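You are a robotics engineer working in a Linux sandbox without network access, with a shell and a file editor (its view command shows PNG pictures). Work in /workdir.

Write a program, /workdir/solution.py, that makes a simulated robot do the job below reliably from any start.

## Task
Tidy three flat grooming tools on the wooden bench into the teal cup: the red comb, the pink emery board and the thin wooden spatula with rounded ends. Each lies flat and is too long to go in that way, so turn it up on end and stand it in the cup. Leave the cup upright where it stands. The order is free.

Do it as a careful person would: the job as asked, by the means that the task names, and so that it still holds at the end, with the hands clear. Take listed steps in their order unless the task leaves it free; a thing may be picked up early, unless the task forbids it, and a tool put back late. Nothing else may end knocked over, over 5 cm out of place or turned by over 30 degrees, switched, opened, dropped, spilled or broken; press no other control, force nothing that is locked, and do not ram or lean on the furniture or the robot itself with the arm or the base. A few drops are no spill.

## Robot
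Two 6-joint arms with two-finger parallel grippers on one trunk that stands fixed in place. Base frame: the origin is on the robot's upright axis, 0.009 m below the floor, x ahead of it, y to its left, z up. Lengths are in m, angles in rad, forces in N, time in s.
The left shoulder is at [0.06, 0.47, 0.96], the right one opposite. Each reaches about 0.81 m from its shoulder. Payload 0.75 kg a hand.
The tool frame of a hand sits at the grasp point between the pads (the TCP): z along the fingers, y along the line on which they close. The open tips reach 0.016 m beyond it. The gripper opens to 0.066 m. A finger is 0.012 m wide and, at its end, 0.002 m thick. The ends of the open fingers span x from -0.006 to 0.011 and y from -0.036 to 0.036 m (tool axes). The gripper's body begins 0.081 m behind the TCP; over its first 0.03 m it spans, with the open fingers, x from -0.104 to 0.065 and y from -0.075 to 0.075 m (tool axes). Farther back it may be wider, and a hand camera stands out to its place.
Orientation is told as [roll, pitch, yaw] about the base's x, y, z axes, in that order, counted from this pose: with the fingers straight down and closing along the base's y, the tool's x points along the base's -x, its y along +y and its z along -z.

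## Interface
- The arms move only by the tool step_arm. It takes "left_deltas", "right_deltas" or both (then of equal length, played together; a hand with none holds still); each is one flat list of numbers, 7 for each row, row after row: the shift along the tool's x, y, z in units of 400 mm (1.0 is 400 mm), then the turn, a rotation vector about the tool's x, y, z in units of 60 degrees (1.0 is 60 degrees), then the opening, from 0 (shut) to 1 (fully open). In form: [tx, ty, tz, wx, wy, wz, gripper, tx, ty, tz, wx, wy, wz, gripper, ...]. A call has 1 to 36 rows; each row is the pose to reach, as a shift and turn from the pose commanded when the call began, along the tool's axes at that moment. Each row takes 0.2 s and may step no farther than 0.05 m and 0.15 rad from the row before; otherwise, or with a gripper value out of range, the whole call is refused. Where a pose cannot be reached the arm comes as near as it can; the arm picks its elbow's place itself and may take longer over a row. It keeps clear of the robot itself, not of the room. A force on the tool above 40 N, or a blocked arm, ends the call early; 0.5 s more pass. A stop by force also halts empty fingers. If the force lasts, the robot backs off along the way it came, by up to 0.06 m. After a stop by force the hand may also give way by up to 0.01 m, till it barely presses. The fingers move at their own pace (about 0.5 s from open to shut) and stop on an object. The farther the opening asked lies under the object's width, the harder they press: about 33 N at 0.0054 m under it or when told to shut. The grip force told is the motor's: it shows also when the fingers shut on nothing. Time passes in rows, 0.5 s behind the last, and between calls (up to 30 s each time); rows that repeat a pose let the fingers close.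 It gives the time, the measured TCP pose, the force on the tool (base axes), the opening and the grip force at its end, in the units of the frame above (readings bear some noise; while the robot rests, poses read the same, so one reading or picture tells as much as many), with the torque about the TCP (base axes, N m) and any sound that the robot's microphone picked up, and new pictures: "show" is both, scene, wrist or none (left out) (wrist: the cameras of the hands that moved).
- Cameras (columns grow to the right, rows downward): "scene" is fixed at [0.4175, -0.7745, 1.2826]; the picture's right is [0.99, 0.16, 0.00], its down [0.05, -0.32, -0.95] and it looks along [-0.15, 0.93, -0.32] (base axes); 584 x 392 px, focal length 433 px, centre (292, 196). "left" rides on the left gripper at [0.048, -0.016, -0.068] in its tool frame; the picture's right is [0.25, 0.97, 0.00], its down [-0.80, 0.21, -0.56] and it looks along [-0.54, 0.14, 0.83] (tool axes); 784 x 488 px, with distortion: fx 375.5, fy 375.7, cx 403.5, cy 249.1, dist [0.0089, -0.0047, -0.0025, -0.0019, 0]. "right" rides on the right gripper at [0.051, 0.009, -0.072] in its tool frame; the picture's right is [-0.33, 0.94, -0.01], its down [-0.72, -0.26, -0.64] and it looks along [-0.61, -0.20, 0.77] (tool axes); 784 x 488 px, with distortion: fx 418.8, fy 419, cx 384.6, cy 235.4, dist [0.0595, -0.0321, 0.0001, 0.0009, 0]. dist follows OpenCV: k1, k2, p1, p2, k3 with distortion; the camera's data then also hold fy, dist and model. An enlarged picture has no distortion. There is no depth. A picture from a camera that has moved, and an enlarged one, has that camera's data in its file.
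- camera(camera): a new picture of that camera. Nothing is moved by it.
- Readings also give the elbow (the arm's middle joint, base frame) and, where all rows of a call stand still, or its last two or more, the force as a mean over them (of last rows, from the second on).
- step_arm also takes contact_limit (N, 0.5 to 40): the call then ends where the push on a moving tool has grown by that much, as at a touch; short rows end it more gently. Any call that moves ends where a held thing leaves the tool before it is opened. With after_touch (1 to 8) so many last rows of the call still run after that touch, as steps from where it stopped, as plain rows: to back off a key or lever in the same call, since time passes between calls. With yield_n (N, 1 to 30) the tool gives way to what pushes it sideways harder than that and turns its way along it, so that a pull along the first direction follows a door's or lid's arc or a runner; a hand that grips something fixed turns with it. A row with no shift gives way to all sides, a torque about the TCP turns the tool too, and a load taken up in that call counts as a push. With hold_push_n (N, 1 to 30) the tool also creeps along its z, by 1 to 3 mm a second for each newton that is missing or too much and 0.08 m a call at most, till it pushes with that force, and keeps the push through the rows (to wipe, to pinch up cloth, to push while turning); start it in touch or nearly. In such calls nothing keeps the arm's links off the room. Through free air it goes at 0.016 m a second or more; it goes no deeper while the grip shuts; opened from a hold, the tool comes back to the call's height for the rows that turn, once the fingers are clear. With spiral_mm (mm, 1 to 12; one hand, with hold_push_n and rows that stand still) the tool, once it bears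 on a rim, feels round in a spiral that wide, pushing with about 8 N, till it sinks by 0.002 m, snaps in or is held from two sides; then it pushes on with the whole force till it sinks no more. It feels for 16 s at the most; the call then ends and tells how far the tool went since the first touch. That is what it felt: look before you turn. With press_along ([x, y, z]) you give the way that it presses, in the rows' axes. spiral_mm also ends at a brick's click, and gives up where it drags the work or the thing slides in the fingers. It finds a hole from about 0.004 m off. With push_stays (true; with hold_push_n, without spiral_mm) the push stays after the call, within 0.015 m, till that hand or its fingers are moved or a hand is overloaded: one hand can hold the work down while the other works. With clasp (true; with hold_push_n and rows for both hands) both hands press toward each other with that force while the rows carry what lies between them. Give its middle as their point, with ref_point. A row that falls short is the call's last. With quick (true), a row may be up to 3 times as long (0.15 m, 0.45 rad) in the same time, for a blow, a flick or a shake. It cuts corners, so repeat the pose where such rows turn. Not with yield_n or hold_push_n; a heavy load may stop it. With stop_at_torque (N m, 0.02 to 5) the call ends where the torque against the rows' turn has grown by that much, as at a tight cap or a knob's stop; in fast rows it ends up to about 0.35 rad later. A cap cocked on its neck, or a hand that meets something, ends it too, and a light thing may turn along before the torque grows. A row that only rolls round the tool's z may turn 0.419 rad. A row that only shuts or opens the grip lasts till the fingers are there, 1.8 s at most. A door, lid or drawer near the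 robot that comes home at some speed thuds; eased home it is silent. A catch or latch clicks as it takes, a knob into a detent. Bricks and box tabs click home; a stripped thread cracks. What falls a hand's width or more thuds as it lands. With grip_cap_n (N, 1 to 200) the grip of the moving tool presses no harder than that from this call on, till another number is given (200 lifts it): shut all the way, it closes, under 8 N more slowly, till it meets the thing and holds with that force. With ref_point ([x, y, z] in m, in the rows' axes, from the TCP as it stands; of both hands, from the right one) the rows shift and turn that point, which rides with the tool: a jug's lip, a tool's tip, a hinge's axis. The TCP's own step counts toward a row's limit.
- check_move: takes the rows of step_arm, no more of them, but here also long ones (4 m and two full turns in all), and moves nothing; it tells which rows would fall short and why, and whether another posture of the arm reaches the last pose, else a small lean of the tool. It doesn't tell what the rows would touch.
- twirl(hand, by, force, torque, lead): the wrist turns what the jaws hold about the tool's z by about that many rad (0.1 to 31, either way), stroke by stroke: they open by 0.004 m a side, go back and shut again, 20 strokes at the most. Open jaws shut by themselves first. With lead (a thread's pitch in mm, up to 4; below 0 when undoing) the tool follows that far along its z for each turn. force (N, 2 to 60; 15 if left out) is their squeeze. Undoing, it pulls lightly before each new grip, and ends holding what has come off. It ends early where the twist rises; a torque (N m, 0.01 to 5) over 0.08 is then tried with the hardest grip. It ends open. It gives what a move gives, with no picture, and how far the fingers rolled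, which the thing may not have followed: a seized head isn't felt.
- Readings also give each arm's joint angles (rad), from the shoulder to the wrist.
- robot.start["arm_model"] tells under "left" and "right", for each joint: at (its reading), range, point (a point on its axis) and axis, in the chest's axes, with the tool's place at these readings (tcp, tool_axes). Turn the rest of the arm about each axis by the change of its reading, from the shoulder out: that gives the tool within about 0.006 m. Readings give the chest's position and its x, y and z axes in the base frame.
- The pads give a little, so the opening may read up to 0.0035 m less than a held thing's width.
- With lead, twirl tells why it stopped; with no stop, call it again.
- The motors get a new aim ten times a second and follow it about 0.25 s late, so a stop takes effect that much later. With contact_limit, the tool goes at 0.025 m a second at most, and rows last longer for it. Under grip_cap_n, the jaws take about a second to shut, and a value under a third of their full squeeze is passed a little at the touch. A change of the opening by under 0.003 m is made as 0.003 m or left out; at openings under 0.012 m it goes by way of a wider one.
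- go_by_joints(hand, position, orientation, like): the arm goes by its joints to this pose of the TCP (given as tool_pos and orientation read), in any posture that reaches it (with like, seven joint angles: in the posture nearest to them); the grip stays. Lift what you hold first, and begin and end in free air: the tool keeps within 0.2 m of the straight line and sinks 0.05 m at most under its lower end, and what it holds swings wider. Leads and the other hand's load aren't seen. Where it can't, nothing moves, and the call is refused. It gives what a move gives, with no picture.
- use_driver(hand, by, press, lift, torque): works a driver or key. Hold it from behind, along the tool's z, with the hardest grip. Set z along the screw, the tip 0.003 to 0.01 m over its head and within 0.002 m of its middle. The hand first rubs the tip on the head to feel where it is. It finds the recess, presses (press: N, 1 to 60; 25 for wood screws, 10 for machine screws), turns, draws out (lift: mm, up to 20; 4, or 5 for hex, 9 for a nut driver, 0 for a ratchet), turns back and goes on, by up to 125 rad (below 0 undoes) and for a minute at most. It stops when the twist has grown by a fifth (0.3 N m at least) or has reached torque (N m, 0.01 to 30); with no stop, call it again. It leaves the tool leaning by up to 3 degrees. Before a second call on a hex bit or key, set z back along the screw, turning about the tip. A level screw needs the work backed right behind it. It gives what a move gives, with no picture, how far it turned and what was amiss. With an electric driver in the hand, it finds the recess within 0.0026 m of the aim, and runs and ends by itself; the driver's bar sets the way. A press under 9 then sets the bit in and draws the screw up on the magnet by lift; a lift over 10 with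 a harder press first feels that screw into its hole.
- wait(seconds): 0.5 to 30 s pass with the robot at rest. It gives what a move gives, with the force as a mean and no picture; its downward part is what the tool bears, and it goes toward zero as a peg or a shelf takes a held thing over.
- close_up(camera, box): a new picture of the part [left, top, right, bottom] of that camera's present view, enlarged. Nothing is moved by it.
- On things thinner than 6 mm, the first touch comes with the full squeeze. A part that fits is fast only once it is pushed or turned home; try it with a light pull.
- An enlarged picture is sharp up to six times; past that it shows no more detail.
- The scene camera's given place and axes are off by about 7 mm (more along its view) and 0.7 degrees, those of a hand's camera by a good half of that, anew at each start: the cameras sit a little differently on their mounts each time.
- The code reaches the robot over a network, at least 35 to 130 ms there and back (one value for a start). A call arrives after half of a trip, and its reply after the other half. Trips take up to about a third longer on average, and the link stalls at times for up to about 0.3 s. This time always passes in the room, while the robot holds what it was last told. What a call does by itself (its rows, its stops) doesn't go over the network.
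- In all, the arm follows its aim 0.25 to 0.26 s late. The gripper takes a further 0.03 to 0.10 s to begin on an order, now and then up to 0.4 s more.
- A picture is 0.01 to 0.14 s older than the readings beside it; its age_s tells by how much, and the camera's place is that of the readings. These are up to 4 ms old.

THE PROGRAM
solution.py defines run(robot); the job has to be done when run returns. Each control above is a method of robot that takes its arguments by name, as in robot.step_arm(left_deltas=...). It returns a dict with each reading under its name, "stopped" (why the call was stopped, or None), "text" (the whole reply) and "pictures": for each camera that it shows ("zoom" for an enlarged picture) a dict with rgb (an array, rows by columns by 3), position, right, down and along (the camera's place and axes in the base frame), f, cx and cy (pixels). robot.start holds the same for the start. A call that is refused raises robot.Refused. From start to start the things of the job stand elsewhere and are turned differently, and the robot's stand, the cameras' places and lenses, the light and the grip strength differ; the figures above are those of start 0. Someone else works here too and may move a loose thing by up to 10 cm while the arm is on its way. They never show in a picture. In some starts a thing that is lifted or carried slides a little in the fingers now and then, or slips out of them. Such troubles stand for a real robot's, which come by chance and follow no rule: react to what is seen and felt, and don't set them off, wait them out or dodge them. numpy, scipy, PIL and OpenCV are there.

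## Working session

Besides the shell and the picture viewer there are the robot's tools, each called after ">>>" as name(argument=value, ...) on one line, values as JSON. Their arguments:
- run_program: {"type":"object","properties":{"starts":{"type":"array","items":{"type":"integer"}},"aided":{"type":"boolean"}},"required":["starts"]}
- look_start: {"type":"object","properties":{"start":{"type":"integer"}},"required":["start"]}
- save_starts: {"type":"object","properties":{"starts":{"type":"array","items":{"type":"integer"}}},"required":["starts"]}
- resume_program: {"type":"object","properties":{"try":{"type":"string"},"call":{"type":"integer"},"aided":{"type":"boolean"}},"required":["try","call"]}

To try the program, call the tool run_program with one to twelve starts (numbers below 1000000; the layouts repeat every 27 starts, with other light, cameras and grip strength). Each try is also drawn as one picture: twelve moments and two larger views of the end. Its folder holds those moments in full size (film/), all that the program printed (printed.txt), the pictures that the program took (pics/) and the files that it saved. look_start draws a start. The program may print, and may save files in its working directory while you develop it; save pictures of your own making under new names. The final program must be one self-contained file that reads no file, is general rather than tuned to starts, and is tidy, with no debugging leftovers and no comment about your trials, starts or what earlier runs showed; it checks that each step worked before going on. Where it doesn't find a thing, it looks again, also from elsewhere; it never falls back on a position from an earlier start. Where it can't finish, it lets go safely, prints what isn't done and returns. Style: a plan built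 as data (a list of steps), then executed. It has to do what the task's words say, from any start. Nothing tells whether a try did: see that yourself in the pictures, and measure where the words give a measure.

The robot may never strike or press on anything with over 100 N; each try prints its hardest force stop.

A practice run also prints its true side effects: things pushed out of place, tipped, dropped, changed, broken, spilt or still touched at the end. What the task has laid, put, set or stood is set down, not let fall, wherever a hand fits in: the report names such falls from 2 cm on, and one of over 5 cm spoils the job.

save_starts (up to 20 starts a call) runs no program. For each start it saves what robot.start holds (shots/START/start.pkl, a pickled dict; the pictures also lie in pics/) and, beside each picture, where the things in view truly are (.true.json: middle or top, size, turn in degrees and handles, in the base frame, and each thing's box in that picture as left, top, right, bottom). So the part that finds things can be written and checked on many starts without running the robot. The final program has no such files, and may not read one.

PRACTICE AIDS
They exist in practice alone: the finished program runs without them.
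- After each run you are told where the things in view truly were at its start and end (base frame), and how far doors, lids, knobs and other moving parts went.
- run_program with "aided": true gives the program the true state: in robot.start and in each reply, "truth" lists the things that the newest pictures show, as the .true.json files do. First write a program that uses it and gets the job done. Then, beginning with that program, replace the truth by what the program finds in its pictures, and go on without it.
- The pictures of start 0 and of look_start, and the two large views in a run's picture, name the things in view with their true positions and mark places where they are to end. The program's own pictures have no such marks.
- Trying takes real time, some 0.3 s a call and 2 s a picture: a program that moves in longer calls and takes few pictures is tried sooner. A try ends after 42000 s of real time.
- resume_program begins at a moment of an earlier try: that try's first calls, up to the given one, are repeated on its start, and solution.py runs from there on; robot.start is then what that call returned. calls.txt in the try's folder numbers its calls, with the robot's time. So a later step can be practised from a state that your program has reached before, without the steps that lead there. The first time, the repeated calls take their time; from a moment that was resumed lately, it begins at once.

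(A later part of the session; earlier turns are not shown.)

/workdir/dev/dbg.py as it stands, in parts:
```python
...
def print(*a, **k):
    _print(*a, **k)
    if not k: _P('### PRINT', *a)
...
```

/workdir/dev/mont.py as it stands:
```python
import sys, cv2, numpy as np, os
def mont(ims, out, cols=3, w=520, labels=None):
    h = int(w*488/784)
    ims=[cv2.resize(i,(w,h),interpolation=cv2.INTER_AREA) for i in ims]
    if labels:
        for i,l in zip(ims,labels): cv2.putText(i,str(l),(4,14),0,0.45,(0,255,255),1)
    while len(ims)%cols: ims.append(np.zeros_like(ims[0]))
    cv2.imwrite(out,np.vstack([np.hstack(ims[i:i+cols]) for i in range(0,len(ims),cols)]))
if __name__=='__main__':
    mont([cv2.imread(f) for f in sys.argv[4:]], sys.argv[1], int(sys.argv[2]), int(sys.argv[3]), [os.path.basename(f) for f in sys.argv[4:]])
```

View /workdir/pics/a.png

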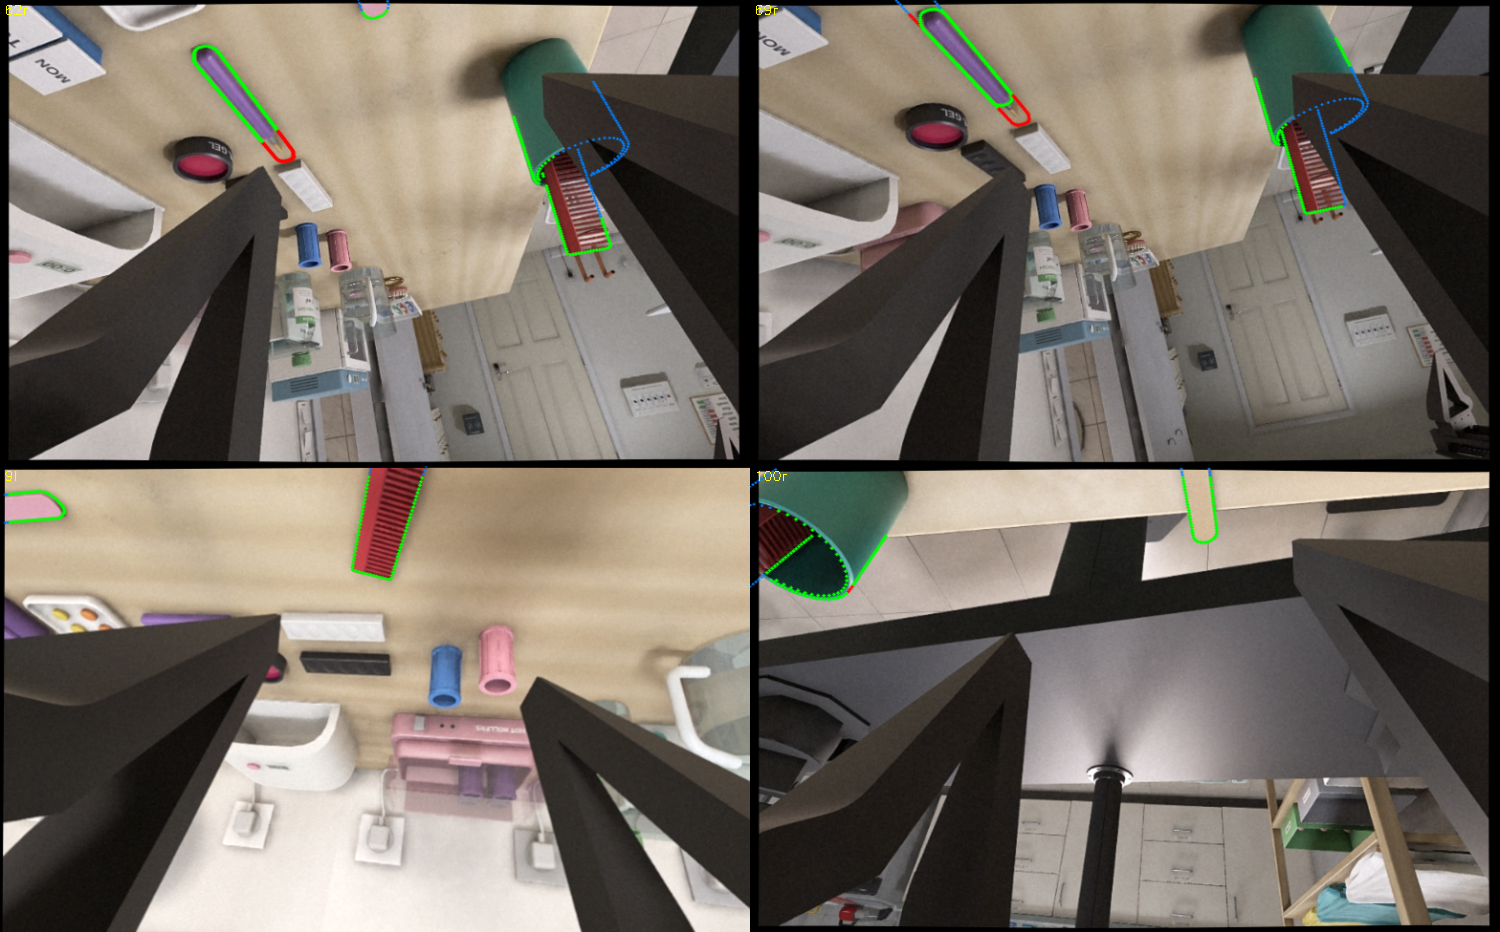

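```bash
cd /workdir && cat runs/008_start4/dbg.txt | cut -c1-200 | head -130
```

```text
0   look l ['cu', 'co'] ?cu n144 s0.99 u1.8 | ?co n137 s1.00 u1.3 
0   look r ['cu', 'co', 'sp'] cu n72 s0.78 u1.1 | ?sp n160 s1.00 u1.5 
0 CLEAR_HANDS None t 0
5   look l ['cu', 'co']  
6   look r ['cu', 'sp']  
6 LOCATE comb t 9.0
6 CHOOSE comb t 9.0
6   grasp None  left lean 19 inset 0.023 cost 0.54 at [45.7 22.9 86.1]
6 APPROACH comb t 9.0
10   look l ['cu', 'co', 'sp', 'em'] co n143 s0.87 u1.2 | ?em n160 s1.00 u1.1 
12   look l ['co', 'em'] co n113 s1.00 u0.3 
14   look l ['co'] co n125 s0.95 u0.8[0.6] 
15 PINCH comb t 28.7
18   feel True [-0.3 -1.3 -0.1] Fz [3.9 2.4 9.4]
19   look l [] co n160 s0.87 u1.4[0.1 1. ] 
19 ### PRINT pinch comb: it is not to be seen between the fingers
20 LOCATE comb t 35.4
20 CHOOSE comb t 35.4
20   grasp None  left lean 12 inset 0.023 cost 0.62 at [46.  22.6 86. ]
20 APPROACH comb t 35.4
22   look l ['cu', 'co', 'em', 'sp'] co n160 s0.82 u0.3 
24   look l ['co', 'em'] co n123 s0.98 u0.4 
26   look l ['co'] co n129 s0.95 u0.5[0.5] 
27 PINCH comb t 45.5
31   feel True [-2.2 -2.6 -1.2  0. ] Fz [ 5.8  6.8 10.9 12.4]
32   look l [] co n160 s0.89 u1.1[0.1 0.9] 
32 ### PRINT pinch comb: it is not to be seen between the fingers
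33 LOCATE comb t 53.2
33 CHOOSE comb t 53.2
33   grasp None  left lean 12 inset 0.023 cost 1.54 at [45.9 22.6 86. ]
33 APPROACH comb t 53.2
36   look l ['co', 'em'] co n77 s1.00 u0.4 
38   look l ['co'] co n116 s1.00 u0.6 
40   look l ['co'] co n136 s0.99 u0.9 
41 PINCH comb t 70.8
45   feel True [-2.2 -1.6 -1.6  0. ] Fz [7.6 5.8 6.7 9.8]
46   look l ['co'] co n160 s0.96 u2.3 
46   touch at 2.543336213386649 bench 0.8602020584089956
46   at [-53.7  -0.5   1.2] rot [ 0.2  0.1 -0.3] q [ 0.7  0.3  0.   1.8 -0.2  0.9  0.8]
47   gap 0.0318
47 LIFT comb t 77.2
49   look l ['co'] co^ n130 s0.97 u1.1  Eco[-6.7 -3.8  0.4] t0/0
49    in hand [-1.6 -0.2 -0.7 -2.3 -0.1 -0.9] tip [-52.3 204.6  33.4] F [ -1.3   0.7 -10.8]
50 CARRY comb t 81.8
55   look r ['cu', 'co', 'em'] co^ n134 s1.00 u2.0  Eco[-5.4 -4.1  4.2] t67/112
55   stand az -1 way 1 stretch 30 aside 0.000 q [ 1.1  0.7  0.   1.  -1.9  1.  -1.2] watch yaw 60
55 LOWER comb t 95.8
56   look l ['co'] cu n79 s0.22 u1.8 | co^ n131 s0.95 u1.2  Eco[-5.1 -4.6  3.5] t67/112
57   look r ['cu', 'co', 'em'] co^ n136 s1.00 u1.7  Eco[-4.6 -3.7  4.1] t67/112
57    in hand [-1.2 -0.  -1.3  0.6 -0.3 -0.8] tip [  6.5   3.2 184.3] F [-12.4  22.6  -2.7]
60   look l ['co'] cu n75 s0.20 u2.8 | co^ n131 s0.95 u0.9  Eco[-4.8 -3.6  3.1] t67/112
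61   look r ['cu', 'co', 'em'] co^ n136 s1.00 u1.9  Eco[-4.4 -2.9  4. ] t67/112
61    in hand [-1.2 -0.  -1.4  0.5 -0.3 -0.8] tip [  8.9  -0.1 183.4] F [ 14.5 -25.2   1. ]
63   look r ['cu', 'co', 'em'] co^ n130 s1.00 u1.2  Eco[-4.4 -3.5  4.4] t81/99
63    in hand [-0.1 -0.  -1.4  1.3 -0.7 -0.8] tip [  7.5  -0.4 113.6] F [-16.4  25.6  -3.1]
66   look r ['cu', 'co', 'em'] co^ n120 s1.00 u0.7  Eco[-3.8 -3.   4.1] t86/93
66    in hand [-1.  -0.  -1.4  1.8 -0.4 -0.9] tip [ 9.2  0.6 85.5] F [-15.   21.2  -1.7]
75   feel True [-1.  -1.2 -1.3 -1.5 -1.6 -3.2 -0.2  0.1] Fz [-2.   3.6  1.8  4.9  2.2  3.6  5.9  5.1]
76   look r ['cu', 'co', 'em'] co^ n52 s1.00 u0.6  Eco[-2.3 -2.7  3.8] t82/82
76    in hand [-1.2 -0.1 -1.3  2.3 -1.1 -0.9] tip [8.3 1.3 9.7] F [ 1.6 -4.   5.1]
76 RELEASE comb t 120.5
77   gap 0.0448
79 CONFIRM comb t 126.4
80   look r ['cu', 'co', 'em'] co* n80 s1.00 u0.2  Eco[-2.7 -2.8  3.4] t82/82
83   look l ['cu', 'co', 'em', 'sp'] co* n98 s1.00 u2.2  Eco[-0.5 -0.1  2.1] t82/82
83 LOCATE emery board t 134.2
83 CHOOSE emery board t 134.2
83   grasp None  right lean 27 inset 0.023 cost 0.00 at [46.6 -1.6 86. ]
83 APPROACH emery board t 134.2
86   look r ['cu', 'co', 'em'] em n56 s1.00 u1.1 
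88   look r ['em'] em n118 s1.00 u1.2 
90   look r ['em'] em n160 s1.00 u1.2 
91 PINCH emery board t 147.9
97   feel True [-2.2 -1.8 -2.  -1.7  0.  -0.2] Fz [ 5.8  6.7  5.8  6.3  7.6 11.3]
98   look r ['em'] em n160 s1.00 u0.4 
98   touch at 1.0364878940207767 bench 0.8607774440717832
98   at [-50.1   0.5   0.6] rot [ 0.1 -0.7  0.1] q [ 0.7  0.6  0.   1.4  0.4  0.8 -1. ]
99   gap 0.017
99 LIFT emery board t 156.8
101   look r ['em'] em^ n107 s1.00 u0.8  Eem[ 0.8 -2.5 -0.5] t0/0
101    in hand [ 0.  -0.2 -1.2  1.2 -0.6 -0.1] tip [-109.7   49.5   32.1] F [-1.9 -1.5 -9.4]
102 CARRY emery board t 161.6
106   look l ['cu', 'em', 'sp'] co* n85 s0.34 u1.7[0.4] | em^ n134 s1.00 u1.2  Eem[ 2.2 -3.9 -0.3] t53/127
106   stand az -8 way -1 stretch 30 aside 0.006 q [ 1.2  0.8  0.   0.8 -1.8  1.3 -1.5] watch yaw -72
106 LOWER emery board t 171.6
107   look r ['cu', 'co', 'em'] em^ n57 s1.00 u0.6  Eem[ 2.8 -3.6 -0.3] t53/127
108   look l ['cu', 'em', 'sp', 'co'] co* n87 s0.34 u2.0[0.4] | em^ n134 s0.99 u0.8 | ?co* n74 s1.00 u1.5  Eem[ 1.4 -3.7 -0.1] t53/127
108    in hand [-0.1 -0.1 -1.3 -0.7 -0.7  0.2] tip [-21.4  10.6 185. ] F [-12.1 -26.9  -3.7]
111   look r ['cu', 'co', 'em'] em^ n52 s0.83 u1.6  Eem[ 6.  -4.2 -2. ] t50/127
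112   look l ['cu', 'co', 'em', 'sp'] em^ n139 s0.99 u1.9  Eem[ 3.5 -4.6 -3.3] t53/127
112    in hand [ 3.1 -0.1 -0.1 -0.4 -0.3  0.6] tip [ -9.5   5.7 182. ] F [ -8.  -17.4  -2.1]
115   look l ['cu', 'co', 'em', 'sp'] em^ n124 s0.73 u0.7  Eem[ 1.6 -3.6 -0.4] t67/114
115    in hand [ 1.8 -0.2  0.  -0.7 -0.6  0.3] tip [-13.4   8.7 115. ] F [-16.  -30.   -3.6]
117   look l ['cu', 'co', 'em', 'sp'] em^ n115 s0.71 u0.5  Eem[ 1.3 -3.1 -0.6] t73/108
117    in hand [ 1.3 -0.2 -0.3 -0.7 -0.9  0.3] tip [-12.    8.1  84. ] F [-17.4 -29.9  -3.5]
121   feel True [-1.3 -0.7  0. ] Fz [-1.   1.4  4.5]
122   look l ['cu', 'em', 'co'] co* n75 s0.17 u1.6[0.4] | em^ n52 s0.79 u2.0[0.5] | ?co* n80 s1.00 u1.0  Eem[-0.9 -2.2  4.6] t87/97
122    in hand [-3.  -0.2 -0.7 -0.5 -4.6  0.3] tip [-18.1   8.4  22. ] F [1.8 3.7 4.5]
122 ### PRINT lower emery board: its tip did not reach the cup's floor
123 CARRY emery board t 192.6
130   lose cup
130   look l ['em', 'sp', 'cu', 'co'] cu n117 s0.06 u0.2 | co* n160 s0.06 u0.8[0. 0.] | em^ n144 s1.00 u1.0 | ?cu n112 s0.88 u1.0 | ?co* n86 s0.97 u1.1  Eem[ 2.5 -2.3 -0.6] t66/116
130   stand az 82 way -1 stretch 15 aside 0.000 q [0.4 0.6 0.  1.  1.6 1.  1.5] watch yaw -57
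130 LOWER emery board t 215.8
131   look r ['cu', 'co', 'em'] co* n36 s0.64 u1.2[0.4] | em^ n107 s1.00 u1.2  Eem[ 1.1 -0.5  1. ] t64/116
132   look l ['cu', 'co', 'em', 'sp'] em^ n147 s1.00 u0.6  Eem[ 1.1 -0.7  0.8] t64/116
132    in hand [ 0.4 -0.2 -1.8  0.7 -0.9 -0.2] tip [-32.4 -12.5 182.4] F [26.  10.3  3.9]
135   look r ['cu', 'co', 'em'] co* n92 s0.79 u4.6[0.8] | em^ n103 s1.00 u0.6  Eem[0.9 1.2 1. ] t68/112
136   look l ['cu', 'co', 'em', 'sp'] em^ n146 s1.00 u0.5  Eem[0.6 0.9 1. ] t68/112
136    in hand [ 0.5 -0.2 -1.8  0.7 -0.9 -0.2] tip [ -2.7 -10.7 185.5] F [-29.2 -10.3  -7.3]
140   look l ['cu', 'co', 'em', 'sp'] em^ n125 s0.93 u0.5  Eem[ 0.  -0.3  1.7] t75/106
140    in hand [-0.3 -0.2 -1.6  0.7 -0.8 -0.2] tip [ -0.9 -12.6 117.6] F [6.9 1.3 6.2]
142   look l ['cu', 'co', 'em', 'sp'] em^ n108 s0.90 u0.5  Eem[ 1.3 -0.9  1.5] t77/102
142    in hand [-1.4 -0.2 -1.8  0.7 -0.1 -0.2] tip [ -1.9 -10.4  82.6] F [-8.6 -3.4  2. ]
148   feel True [-0.2 -0.3] Fz [14.5 12.6]
149   lose cup
149   look l ['em', 'sp', 'cu'] cu n112 s0.23 u3.3 | co* n109 s0.15 u2.2[0.] | em^ n84 s0.86 u0.9 | ?cu n111 s0.95 u0.2  Eem[ 1.  -0.4  1.9] t79/101
149    in hand [-2.4 -0.2 -1.5  0.6  2.3 -0.1] tip [ 1.8  6.1 41.6] F [-1.1 -2.8 12.6]
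149 ### PRINT lower emery board: its tip did not reach the cup's floor
150 CARRY emery board t 240.6
154   look l ['cu', 'co', 'em', 'sp'] co* n82 s0.78 u2.2[0.2] | em^ n143 s1.00 u0.9  Eem[ 1.6  0.1 -0.1] t82/98
154   stand az 51 way 1 stretch 15 aside 0.006 q [0.6 0.7 0.  0.6 0.4 0.7 2.7] watch yaw -70
154 LOWER emery board t 251.2
155   look r ['cu', 'em', 'co'] co* n94 s0.49 u2.0[0.2 0.4] | em^ n99 s0.96 u0.7 | ?co* n90 s0.77 u3.5[0.6 1. ]  Eem[ 2.1 -0.3 -0.6] t82/98
156   look l ['cu', 'em', 'sp', 'co'] co* n76 s0.37 u1.5[0.6] | em^ n143 s1.00 u0.6 | ?co* n91 s0.85 u0.9[0.7]  Eem[ 1.7 -1.1  0. ] t82/98
156    in hand [-0.5 -0.1 -1.   0.2  2.6  0.1] tip [  0.6   8.3 183.1] F [ 8.6  4.3 -2.2]
159   look r ['cu', 'em'] co* n83 s0.29 u2.8[0.2 0.1] | em^ n103 s1.00 u0.6 | ?co* n81 s0.73 u3.3[0.6 1. ]  Eem[ 1.1  0.2 -0.9] t82/98
160   look l ['cu', 'co', 'em', 'sp'] em^ n143 s0.96 u0.6  Eem[ 0.7 -0.5 -0.2] t82/98
160    in hand [-0.5 -0.1 -1.   0.7  2.5 -0. ] tip [  1.5  14.3 182.8] F [-2.9 -2.   2. ]
162   look l ['cu', 'em', 'sp'] co* n71 s0.55 u0.6[0.4] | em^ n126 s0.92 u0.3  Eem[ 0.2 -1.   1.1] t89/91
```

```bash
cd /workdir && python3 dev/show.py 8.4 3 19 83 106 108 112 115 117 122 130
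```

```text
(no output)
```

View /workdir/pics/a.png

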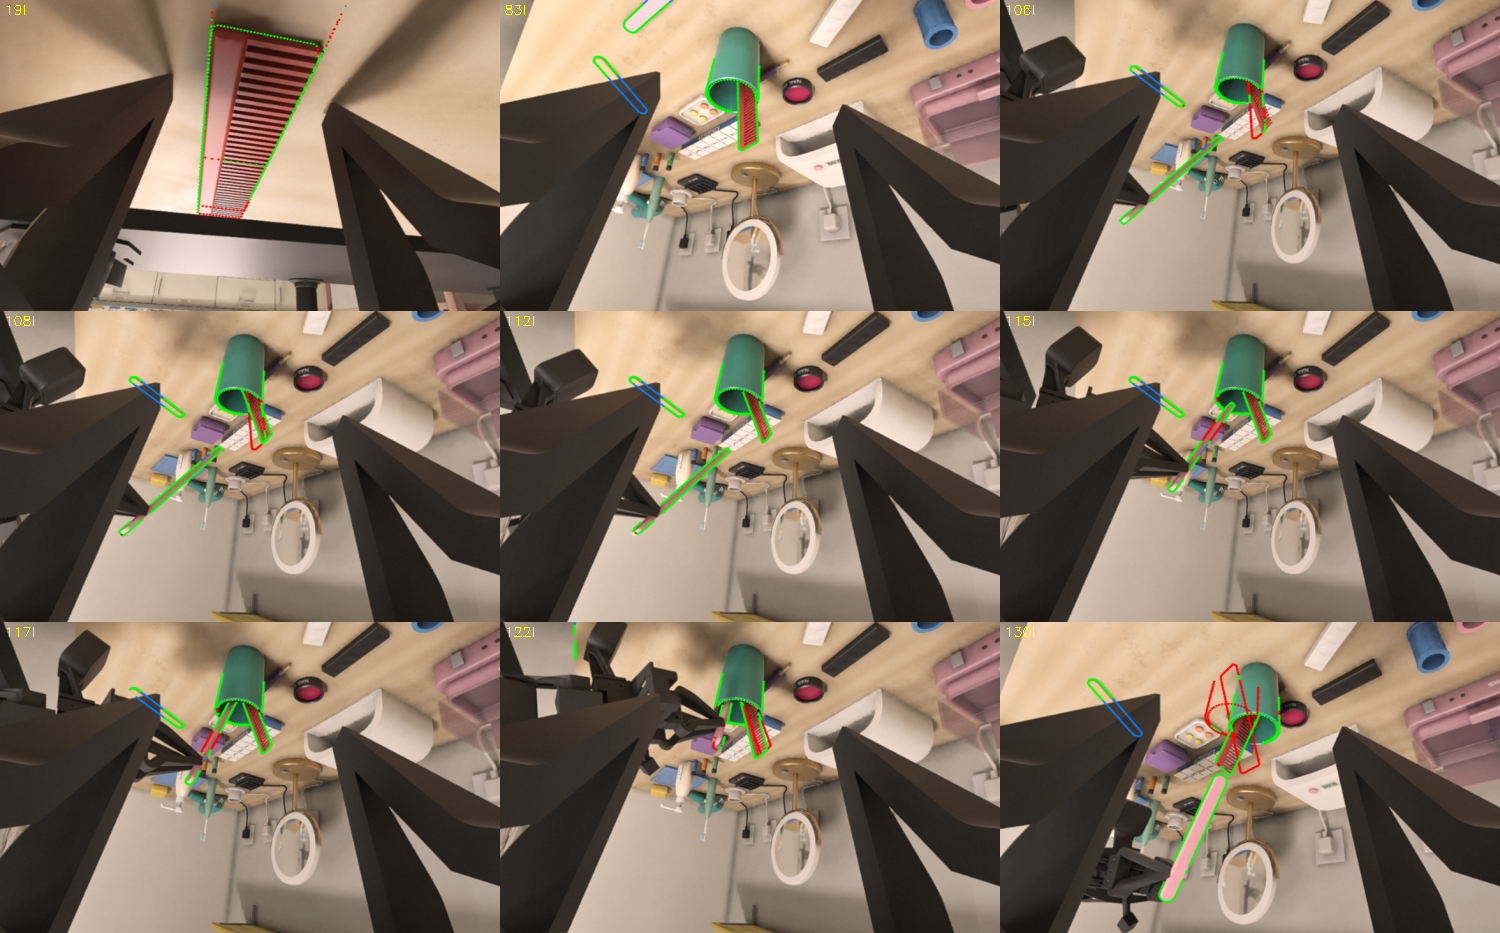

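```bash
cd /workdir && cat > dev/tr.py <<'E'
import sys,pickle,glob,numpy as np
np.set_printoptions(precision=1,suppress=True,linewidth=200)
a=sys.argv[1].split('.'); run=glob.glob('/workdir/runs/%03d_start%s'%(int(a[0]),a[1] if len(a)>1 else '*'))[0]
log=pickle.load(open(run+'/log.pkl','rb'))
name=sys.argv[2]; last=None; cup=None
lo,hi=map(int,sys.argv[3:5]) if len(sys.argv)>3 else (0,9999)
T=0
for i,(n,kw,r) in enumerate(log):
    T=r.get('time_s',T)
    tr={t['name']:t for t in r.get('truth',[])} if r['pictures'] else {}
    if 'rinse cup' in tr: cup=np.array(tr['rinse cup']['centre'])
    for k,t in tr.items():
        if name in k and lo<=i<=hi:
            c=np.array(t['centre'])
            if last is None or np.linalg.norm(c-last)>0.0004:
                print(i,T,k,c*1000,'rel',(c-cup)*1000 if cup is not None else '',{x:t[x] for x in t if x not in('name','centre','box','size')}); last=c
E
python3 dev/tr.py 8.4 comb 70 160; python3 dev/tr.py 8.4 'rinse cup'; python3 dev/tr.py 8.0 comb 50 300;  python3 dev/tr.py 8.3 comb 50 300
```

```text
76 120.5 wide comb [594.   2. 948.] rel [21.  4. 34.] {'yaw': 178.0, 'tilt': 82, 'foot_top_z': [0.868, 1.027]}
106 171.6 wide comb [596.   2. 941.] rel [14.  4. 27.] {'yaw': -171.0, 'tilt': 65, 'foot_top_z': [0.868, 1.015]}
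122 188.5 wide comb [598.  -2. 944.] rel [17. -2. 30.] {'yaw': 177.0, 'tilt': 69, 'foot_top_z': [0.868, 1.019]}
130 215.8 wide comb [608.  -5. 941.] rel [ -3. -14.  27.] {'yaw': 81.0, 'tilt': 65, 'foot_top_z': [0.868, 1.015]}
142 229.1 wide comb [608.  -7. 941.] rel [ -3. -14.  27.] {'yaw': 82.0, 'tilt': 65, 'foot_top_z': [0.868, 1.015]}
149 237.5 wide comb [608. -18. 942.] rel [ -3. -15.  28.] {'yaw': 82.0, 'tilt': 66, 'foot_top_z': [0.868, 1.016]}
154 251.2 wide comb [611. -13. 941.] rel [ -3. -14.  27.] {'yaw': 80.0, 'tilt': 65, 'foot_top_z': [0.868, 1.015]}
0 0.0 rinse cup [572.  -2. 914.] rel [0. 0. 0.] {'yaw': 178.0, 'tilt': 0, 'foot_top_z': [0.864, 0.964]}
76 120.5 rinse cup [573.  -2. 914.] rel [0. 0. 0.] {'yaw': 178.0, 'tilt': 0, 'foot_top_z': [0.864, 0.964]}
106 171.6 rinse cup [582.  -2. 914.] rel [0. 0. 0.] {'yaw': -175.0, 'tilt': 0, 'foot_top_z': [0.864, 0.964]}
122 188.5 rinse cup [581.   0. 914.] rel [0. 0. 0.] {'yaw': -175.0, 'tilt': 0, 'foot_top_z': [0.864, 0.964]}
130 215.8 rinse cup [611.   9. 914.] rel [0. 0. 0.] {'yaw': 121.0, 'tilt': 0, 'foot_top_z': [0.864, 0.964]}
142 229.1 rinse cup [611.   7. 914.] rel [0. 0. 0.] {'yaw': 122.0, 'tilt': 0, 'foot_top_z': [0.864, 0.964]}
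149 237.5 rinse cup [611.  -3. 914.] rel [0. 0. 0.] {'yaw': 121.0, 'tilt': 0, 'foot_top_z': [0.864, 0.964]}
154 251.2 rinse cup [614.   1. 914.] rel [0. 0. 0.] {'yaw': 117.0, 'tilt': 0, 'foot_top_z': [0.864, 0.964]}
220 349.7 rinse cup [615.   0. 914.] rel [0. 0. 0.] {'yaw': 115.0, 'tilt': 0, 'foot_top_z': [0.864, 0.964]}
228 375.7 rinse cup [630.  20. 914.] rel [0. 0. 0.] {'yaw': 108.0, 'tilt': 0, 'foot_top_z': [0.864, 0.964]}
268 442.6 rinse cup [633.  24. 914.] rel [0. 0. 0.] {'yaw': 106.0, 'tilt': 0, 'foot_top_z': [0.864, 0.964]}
328 545.0 rinse cup [633.  23. 914.] rel [0. 0. 0.] {'yaw': 106.0, 'tilt': 0, 'foot_top_z': [0.864, 0.964]}
341 569.9 rinse cup [633.  24. 914.] rel [0. 0. 0.] {'yaw': 106.0, 'tilt': 0, 'foot_top_z': [0.864, 0.964]}
383 627.1 rinse cup [630.  19. 914.] rel [0. 0. 0.] {'yaw': 112.0, 'tilt': 0, 'foot_top_z': [0.864, 0.964]}
400 656.4 rinse cup [635.  37. 914.] rel [0. 0. 0.] {'yaw': 103.0, 'tilt': 0, 'foot_top_z': [0.864, 0.964]}
52 65.4 wide comb [392.  36. 953.] rel [ 8. 20. 34.] {'yaw': 82.0, 'tilt': 97, 'foot_top_z': [0.873, 1.033]}
56 70.3 wide comb [393.  35. 952.] rel [ 9. 19. 33.] {'yaw': 73.0, 'tilt': 97, 'foot_top_z': [0.873, 1.032]}
144 223.5 wide comb [393.  36. 952.] rel [ 9. 19. 33.] {'yaw': 73.0, 'tilt': 97, 'foot_top_z': [0.873, 1.032]}
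50 72.3 wide comb [336.  33. 954.] rel [ 6. 19. 34.] {'yaw': -119.0, 'tilt': 95, 'foot_top_z': [0.873, 1.034]}
54 77.8 wide comb [338.  36. 953.] rel [ 8. 22. 33.] {'yaw': -113.0, 'tilt': 98, 'foot_top_z': [0.873, 1.033]}
```

```bash
cd /workdir && cat dev/fake.py dev/t4.py dev/rec.py; python3 - <<'E'
import pickle,numpy as np,sys
sys.path.insert(0,'dev')
from lib import *
np.set_printoptions(precision=3,suppress=True,linewidth=200)
log=pickle.load(open('runs/008_start4/log.pkl','rb'))
for i in range(80,107):
    n,kw,r=log[i]
    s='right' if 'right_deltas' in kw else 'left' if 'left_deltas' in kw else None
    if s: print(i,n,s,len(kw[s+'_deltas'])//7,r['time_s'],r[s+'_tool_pos'],r[s+'_joint angles'],r[s+'_force'])
E
```

```text
from common import *
import glob, lib
class R: pass
def truths(s):
    T={}
    for f in glob.glob(f'/workdir/shots/{s}/pics/*.true.json'):
        d=json.load(open(f))
        for t in (d['things'] if isinstance(d,dict) else d): T[t['name']]=t
    return T
_w=None
def fake(s=None,places=None):
    global _w
    if _w is None:
        r=R(); r.start=pickle.load(open('/workdir/shots/0/start.pkl','rb')); _w=World(r); _w.free=lambda p:np.ones(len(p),bool)
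    w=_w; w.things={}
    if places is None:
        T=truths(s); places={}
        for sh in (CUP,)+TOOLS:
            p=true_pose(sh,T[TRUE[sh.name]]); places[sh]=(p.place[0],p.place[1],0 if sh is CUP else bearing(p.axes[:,0]))
    for sh,(x,y,a) in places.items(): w.assume(sh,Whereabouts(ON_BENCH,Pose([x,y,0],turn(a*UP))),spread(1,1))
    return w,places
from fake import *
np.set_printoptions(precision=2)
def seq(w):
    out=[]; j=Job.__new__(Job); j.world=w; j.failed_grasps=[]; j.shifts=Counter()
    for tool in TOOLS:
        try:
            if j.choose(tool):
                out.append('SHIFT %s i%.3f l%d %s'%(j.grasp.side[0],j.grasp.inset,j.grasp.lean/DEGREE,(j.spot.place-w.pose(tool).place)[:2]))
                w.assume(tool,Whereabouts(ON_BENCH,w.bench().inverse()@j.spot),spread(1,1)); j.choose(tool)
        except Setback: out.append('%s NONE'%tool.name[:2]); continue
        g=j.grasp
        gc=grasp_cost(w,tool,g,w.pose(tool)); st=choose_stand(w,tool,g.side,g.hand_on(tool),[]); cup=w.pose(CUP).place
        hands=[st.tool(tool,cup,h)@g.hand_on(tool) for h in STAND_HEIGHTS]
        C=blades(w,IN_CUP)
        tr=nearest(st.tool(tool,cup,CUP_FLOOR).apply(blade(tool)),C); fr=nearest(hands[-1].apply(np.vstack(hand_parts(tool.width+.012))),C)
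        out.append('%s %s l%d g%.1f az%d/%d s%d a%d t%.0f f%.0f st%.1f'%(tool.name[:2],g.side[0],round(g.lean/DEGREE),gc,st.azimuth/DEGREE,st.way,round(st.stretch/DEGREE),st.aside*1000,min(tr*1000,99),min(fr*1000,99),path_strain(w,g.side,hands)))
        w.assume(tool,Whereabouts(IN_CUP,w.bench().inverse()@st.tool(tool,cup,CUP_FLOOR)),spread(1,1))
    return ' | '.join(out)
if __name__=='__main__':
    for s in range(16):
        w,_=fake(s); t=time.time(); print(s,seq(w),'%.0fs'%(time.time()-t))

import pickle
np.set_printoptions(precision=4, suppress=True, linewidth=200)
TRUE = {'comb': 'wide comb', 'emery board': 'emery board', 'spatula': 'wooden spatula', 'cup': 'rinse cup'}
class Rec:
    def __init__(self, robot):
        self._r = robot; self.start = robot.start; self.Refused = robot.Refused
        self.log = [('start', {}, dict(robot.start))]
        self.truth = {t['name']: t for t in robot.start.get('truth', [])}
    def __getattr__(self, name):
        f = getattr(self._r, name)
        def g(**kw):
            r = f(**kw); self.log.append((name, kw, dict(r)))
            if r['pictures']: self.truth.update({t['name']: t for t in r.get('truth', [])})
            return r
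        return g
    def save(self):
        pickle.dump(self.log, open('log.pkl', 'wb'))
81 step_arm left 14 130.8 [0.5407, 0.0907, 1.0741] [0.911, 0.674, 0.0, 0.775, -0.862, 1.328, -0.983] [-1.2, 0.8, -9.4]
82 step_arm left 14 134.2 [0.4591, 0.1789, 1.1491] [0.592, 0.318, 0.0, 0.876, 0.094, 1.618, -0.337] [20.8, -14.4, 12.8]
84 step_arm left 10 137.9 [0.2666, 0.2751, 1.2036] [0.812, -0.188, 0.0, 1.288, -0.086, 1.97, 0.22] [11.8, -9.3, 11.8]
85 step_arm right 8 140.2 [0.445, -0.0746, 1.0636] [0.682, 0.468, 0.0, 0.963, 0.332, 1.384, -0.794] [-19.6, -17.7, -11.1]
87 step_arm right 7 142.8 [0.4466, -0.076, 0.9466] [0.679, 0.487, 0.0, 1.33, 0.387, 1.012, -0.941] [4.0, 3.7, 6.7]
89 step_arm right 5 145.1 [0.4468, -0.0771, 0.9068] [0.677, 0.525, 0.0, 1.403, 0.417, 0.909, -0.991] [3.0, 3.9, 6.0]
91 step_arm right 8 147.9 [0.4459, -0.0765, 0.8893] [0.681, 0.546, 0.0, 1.429, 0.433, 0.862, -1.009] [4.0, 3.4, 6.2]
92 step_arm right 2 149.0 [0.4461, -0.0759, 0.8871] [0.681, 0.55, 0.0, 1.429, 0.433, 0.859, -1.011] [4.4, 1.6, 5.8]
93 step_arm right 2 150.1 [0.4458, -0.0762, 0.8853] [0.681, 0.552, 0.0, 1.435, 0.436, 0.853, -1.016] [3.7, 2.9, 6.7]
94 step_arm right 2 151.1 [0.4458, -0.0758, 0.8833] [0.681, 0.555, 0.0, 1.435, 0.438, 0.85, -1.016] [2.6, 2.1, 5.8]
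95 step_arm right 2 152.2 [0.4458, -0.076, 0.8816] [0.681, 0.557, 0.0, 1.44, 0.44, 0.843, -1.021] [4.4, 2.1, 6.3]
96 step_arm right 2 153.2 [0.446, -0.0758, 0.8816] [0.681, 0.557, 0.0, 1.44, 0.44, 0.841, -1.021] [0.3, -1.3, 7.6]
97 step_arm right 2 154.3 [0.4464, -0.0757, 0.8814] [0.681, 0.557, 0.0, 1.44, 0.443, 0.838, -1.023] [3.2, 0.9, 11.3]
99 step_arm right 5 156.8 [0.4464, -0.0755, 0.8813] [0.681, 0.557, 0.0, 1.44, 0.44, 0.838, -1.025] [-3.8, -3.7, 8.9]
100 step_arm right 5 158.4 [0.4448, -0.0751, 0.9113] [0.682, 0.518, 0.0, 1.401, 0.414, 0.915, -0.981] [-1.9, -1.5, -9.4]
102 step_arm right 9 161.6 [0.4427, -0.0756, 1.0648] [0.686, 0.447, 0.0, 0.997, 0.33, 1.36, -0.799] [-19.2, -14.6, -10.2]
103 step_arm right 13 165.3 [0.5128, -0.0837, 1.0369] [0.942, 0.648, 0.0, 0.899, -0.801, 1.333, -1.185] [-5.3, -6.8, -0.1]
104 step_arm right 12 168.3 [0.4774, 0.0147, 1.1341] [1.161, 0.812, 0.0, 0.829, -1.758, 1.314, -1.508] [-12.1, -26.9, -3.7]
105 step_arm left 13 171.6 [0.4907, 0.2525, 1.1455] [0.323, 0.269, 0.0, 0.993, 0.358, 1.583, -0.838] [-19.2, 5.7, -13.2]
```

```bash
cd /workdir && grep -h '!!' runs/00[678]*/dbg.txt | cut -c1-250 | head; python3 - <<'E'
import pickle,numpy as np,glob
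np.set_printoptions(precision=2,suppress=True,linewidth=200)
D=[]
for f in glob.glob('runs/008*/log.pkl'):
    for n,kw,r in pickle.load(open(f,'rb')):
        s='right' if 'right_deltas' in kw else 'left' if 'left_deltas' in kw else None
        if s: D.append([*r[s+'_joint angles'],np.linalg.norm(r[s+'_force'])])
D=np.array(D)
for lo in np.arange(0.2,2.0,0.1):
    m=(D[:,3]>=lo)&(D[:,3]<lo+.1)
    if m.any(): print('%.1f'%lo,m.sum(),np.percentile(D[m,7],[50,90,100]))
st=pickle.load(open('shots/0/start.pkl','rb'))
for k,v in st['arm_model']['right'].items(): print(k,np.array(v).tolist())
E
grep -h 'PRINT' runs/008_start{3,7,12}/dbg.txt | cut -c1-200
```

```text
0.3 2 [6.09 7.15 7.41]
0.4 15 [30.83 34.79 37.78]
0.5 25 [23.57 33.46 35.04]
0.6 27 [19.14 35.21 38.68]
0.7 56 [23.02 31.34 37.16]
0.8 49 [25.69 28.45 32.95]
0.9 50 [21.84 28.37 30.2 ]
1.0 62 [13.92 26.   29.07]
1.1 27 [21.1  23.99 25.21]
1.2 90 [16.61 20.74 23.95]
1.3 77 [14.94 18.79 23.14]
1.4 70 [ 8.19 18.4  21.65]
1.5 93 [ 7.39 15.54 19.93]
1.6 37 [ 7.51 16.02 18.53]
1.7 42 [ 6.39 11.95 15.81]
1.8 29 [ 7.04 12.94 16.09]
1.9 11 [ 5.87  8.98 17.6 ]
at [1.04161, 0.24278, 0.0, 0.92398, 0.00175, 1.98793, 1.04231]
range [[-3.05433, 3.05433], [-1.81514, 1.22173], [0.0, 0.0], [0.03491, 3.10669], [-3.05433, 3.05433], [-1.8326, 2.19911], [-3.05433, 3.05433]]
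point [[0.06, -0.47, -0.0481], [0.06, -0.47, 0.0], [0.06, -0.47, 0.0], [0.1256, -0.3578, 0.2769], [0.2185, -0.1991, 0.3555], [0.2649, -0.1197, 0.3948], [0.264, -0.1208, 0.2901]]
axis [[0.0, 0.0, 1.0], [-0.8632, 0.5049, 0.0], [0.0, 0.0, 0.0], [-0.8632, 0.5049, 0.0], [0.4642, 0.7937, 0.3931], [-0.8635, 0.5043, 0.0017], [-0.0081, -0.0105, -0.9999]]
slides [False, False, False, False, False, False, False]
tcp [0.2633, -0.1218, 0.1951]
tool_axes [[-1.0, 0.0008, 0.0073], [0.0008, 0.9999, -0.0105], [-0.0073, -0.0105, -0.9999]]
113 ### PRINT approach spatula: the spatula is not to be seen
176 ### PRINT All three tools stand in the cup.
16 ### PRINT approach comb: the comb is not to be seen
126 ### PRINT approach spatula: the spatula is not to be seen
217 ### PRINT All three tools stand in the cup.
62 ### PRINT approach emery board: the emery board is not to be seen
67 ### PRINT approach emery board: the emery board is not to be seen
72 ### PRINT approach emery board: the emery board is not to be seen
77 ### PRINT approach emery board: the emery board is not to be seen
82 ### PRINT approach emery board: the emery board is not to be seen
87 ### PRINT approach emery board: the emery board is not to be seen
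145 ### PRINT Not in the cup: emery board.
```

```bash
cd /workdir && python3 - <<'E'
import sys,cv2,glob
sys.path.insert(0,'dev')
from mont import mont
ims=[cv2.imread(sorted(glob.glob(f'shots/{s}/pics/*scene.png'))[0]) for s in (0,1,4,5,9,12)]
mont(ims,'pics/a.png',3,584,[str(s) for s in (0,1,4,5,9,12)])
E
```

```text
(no output)
```

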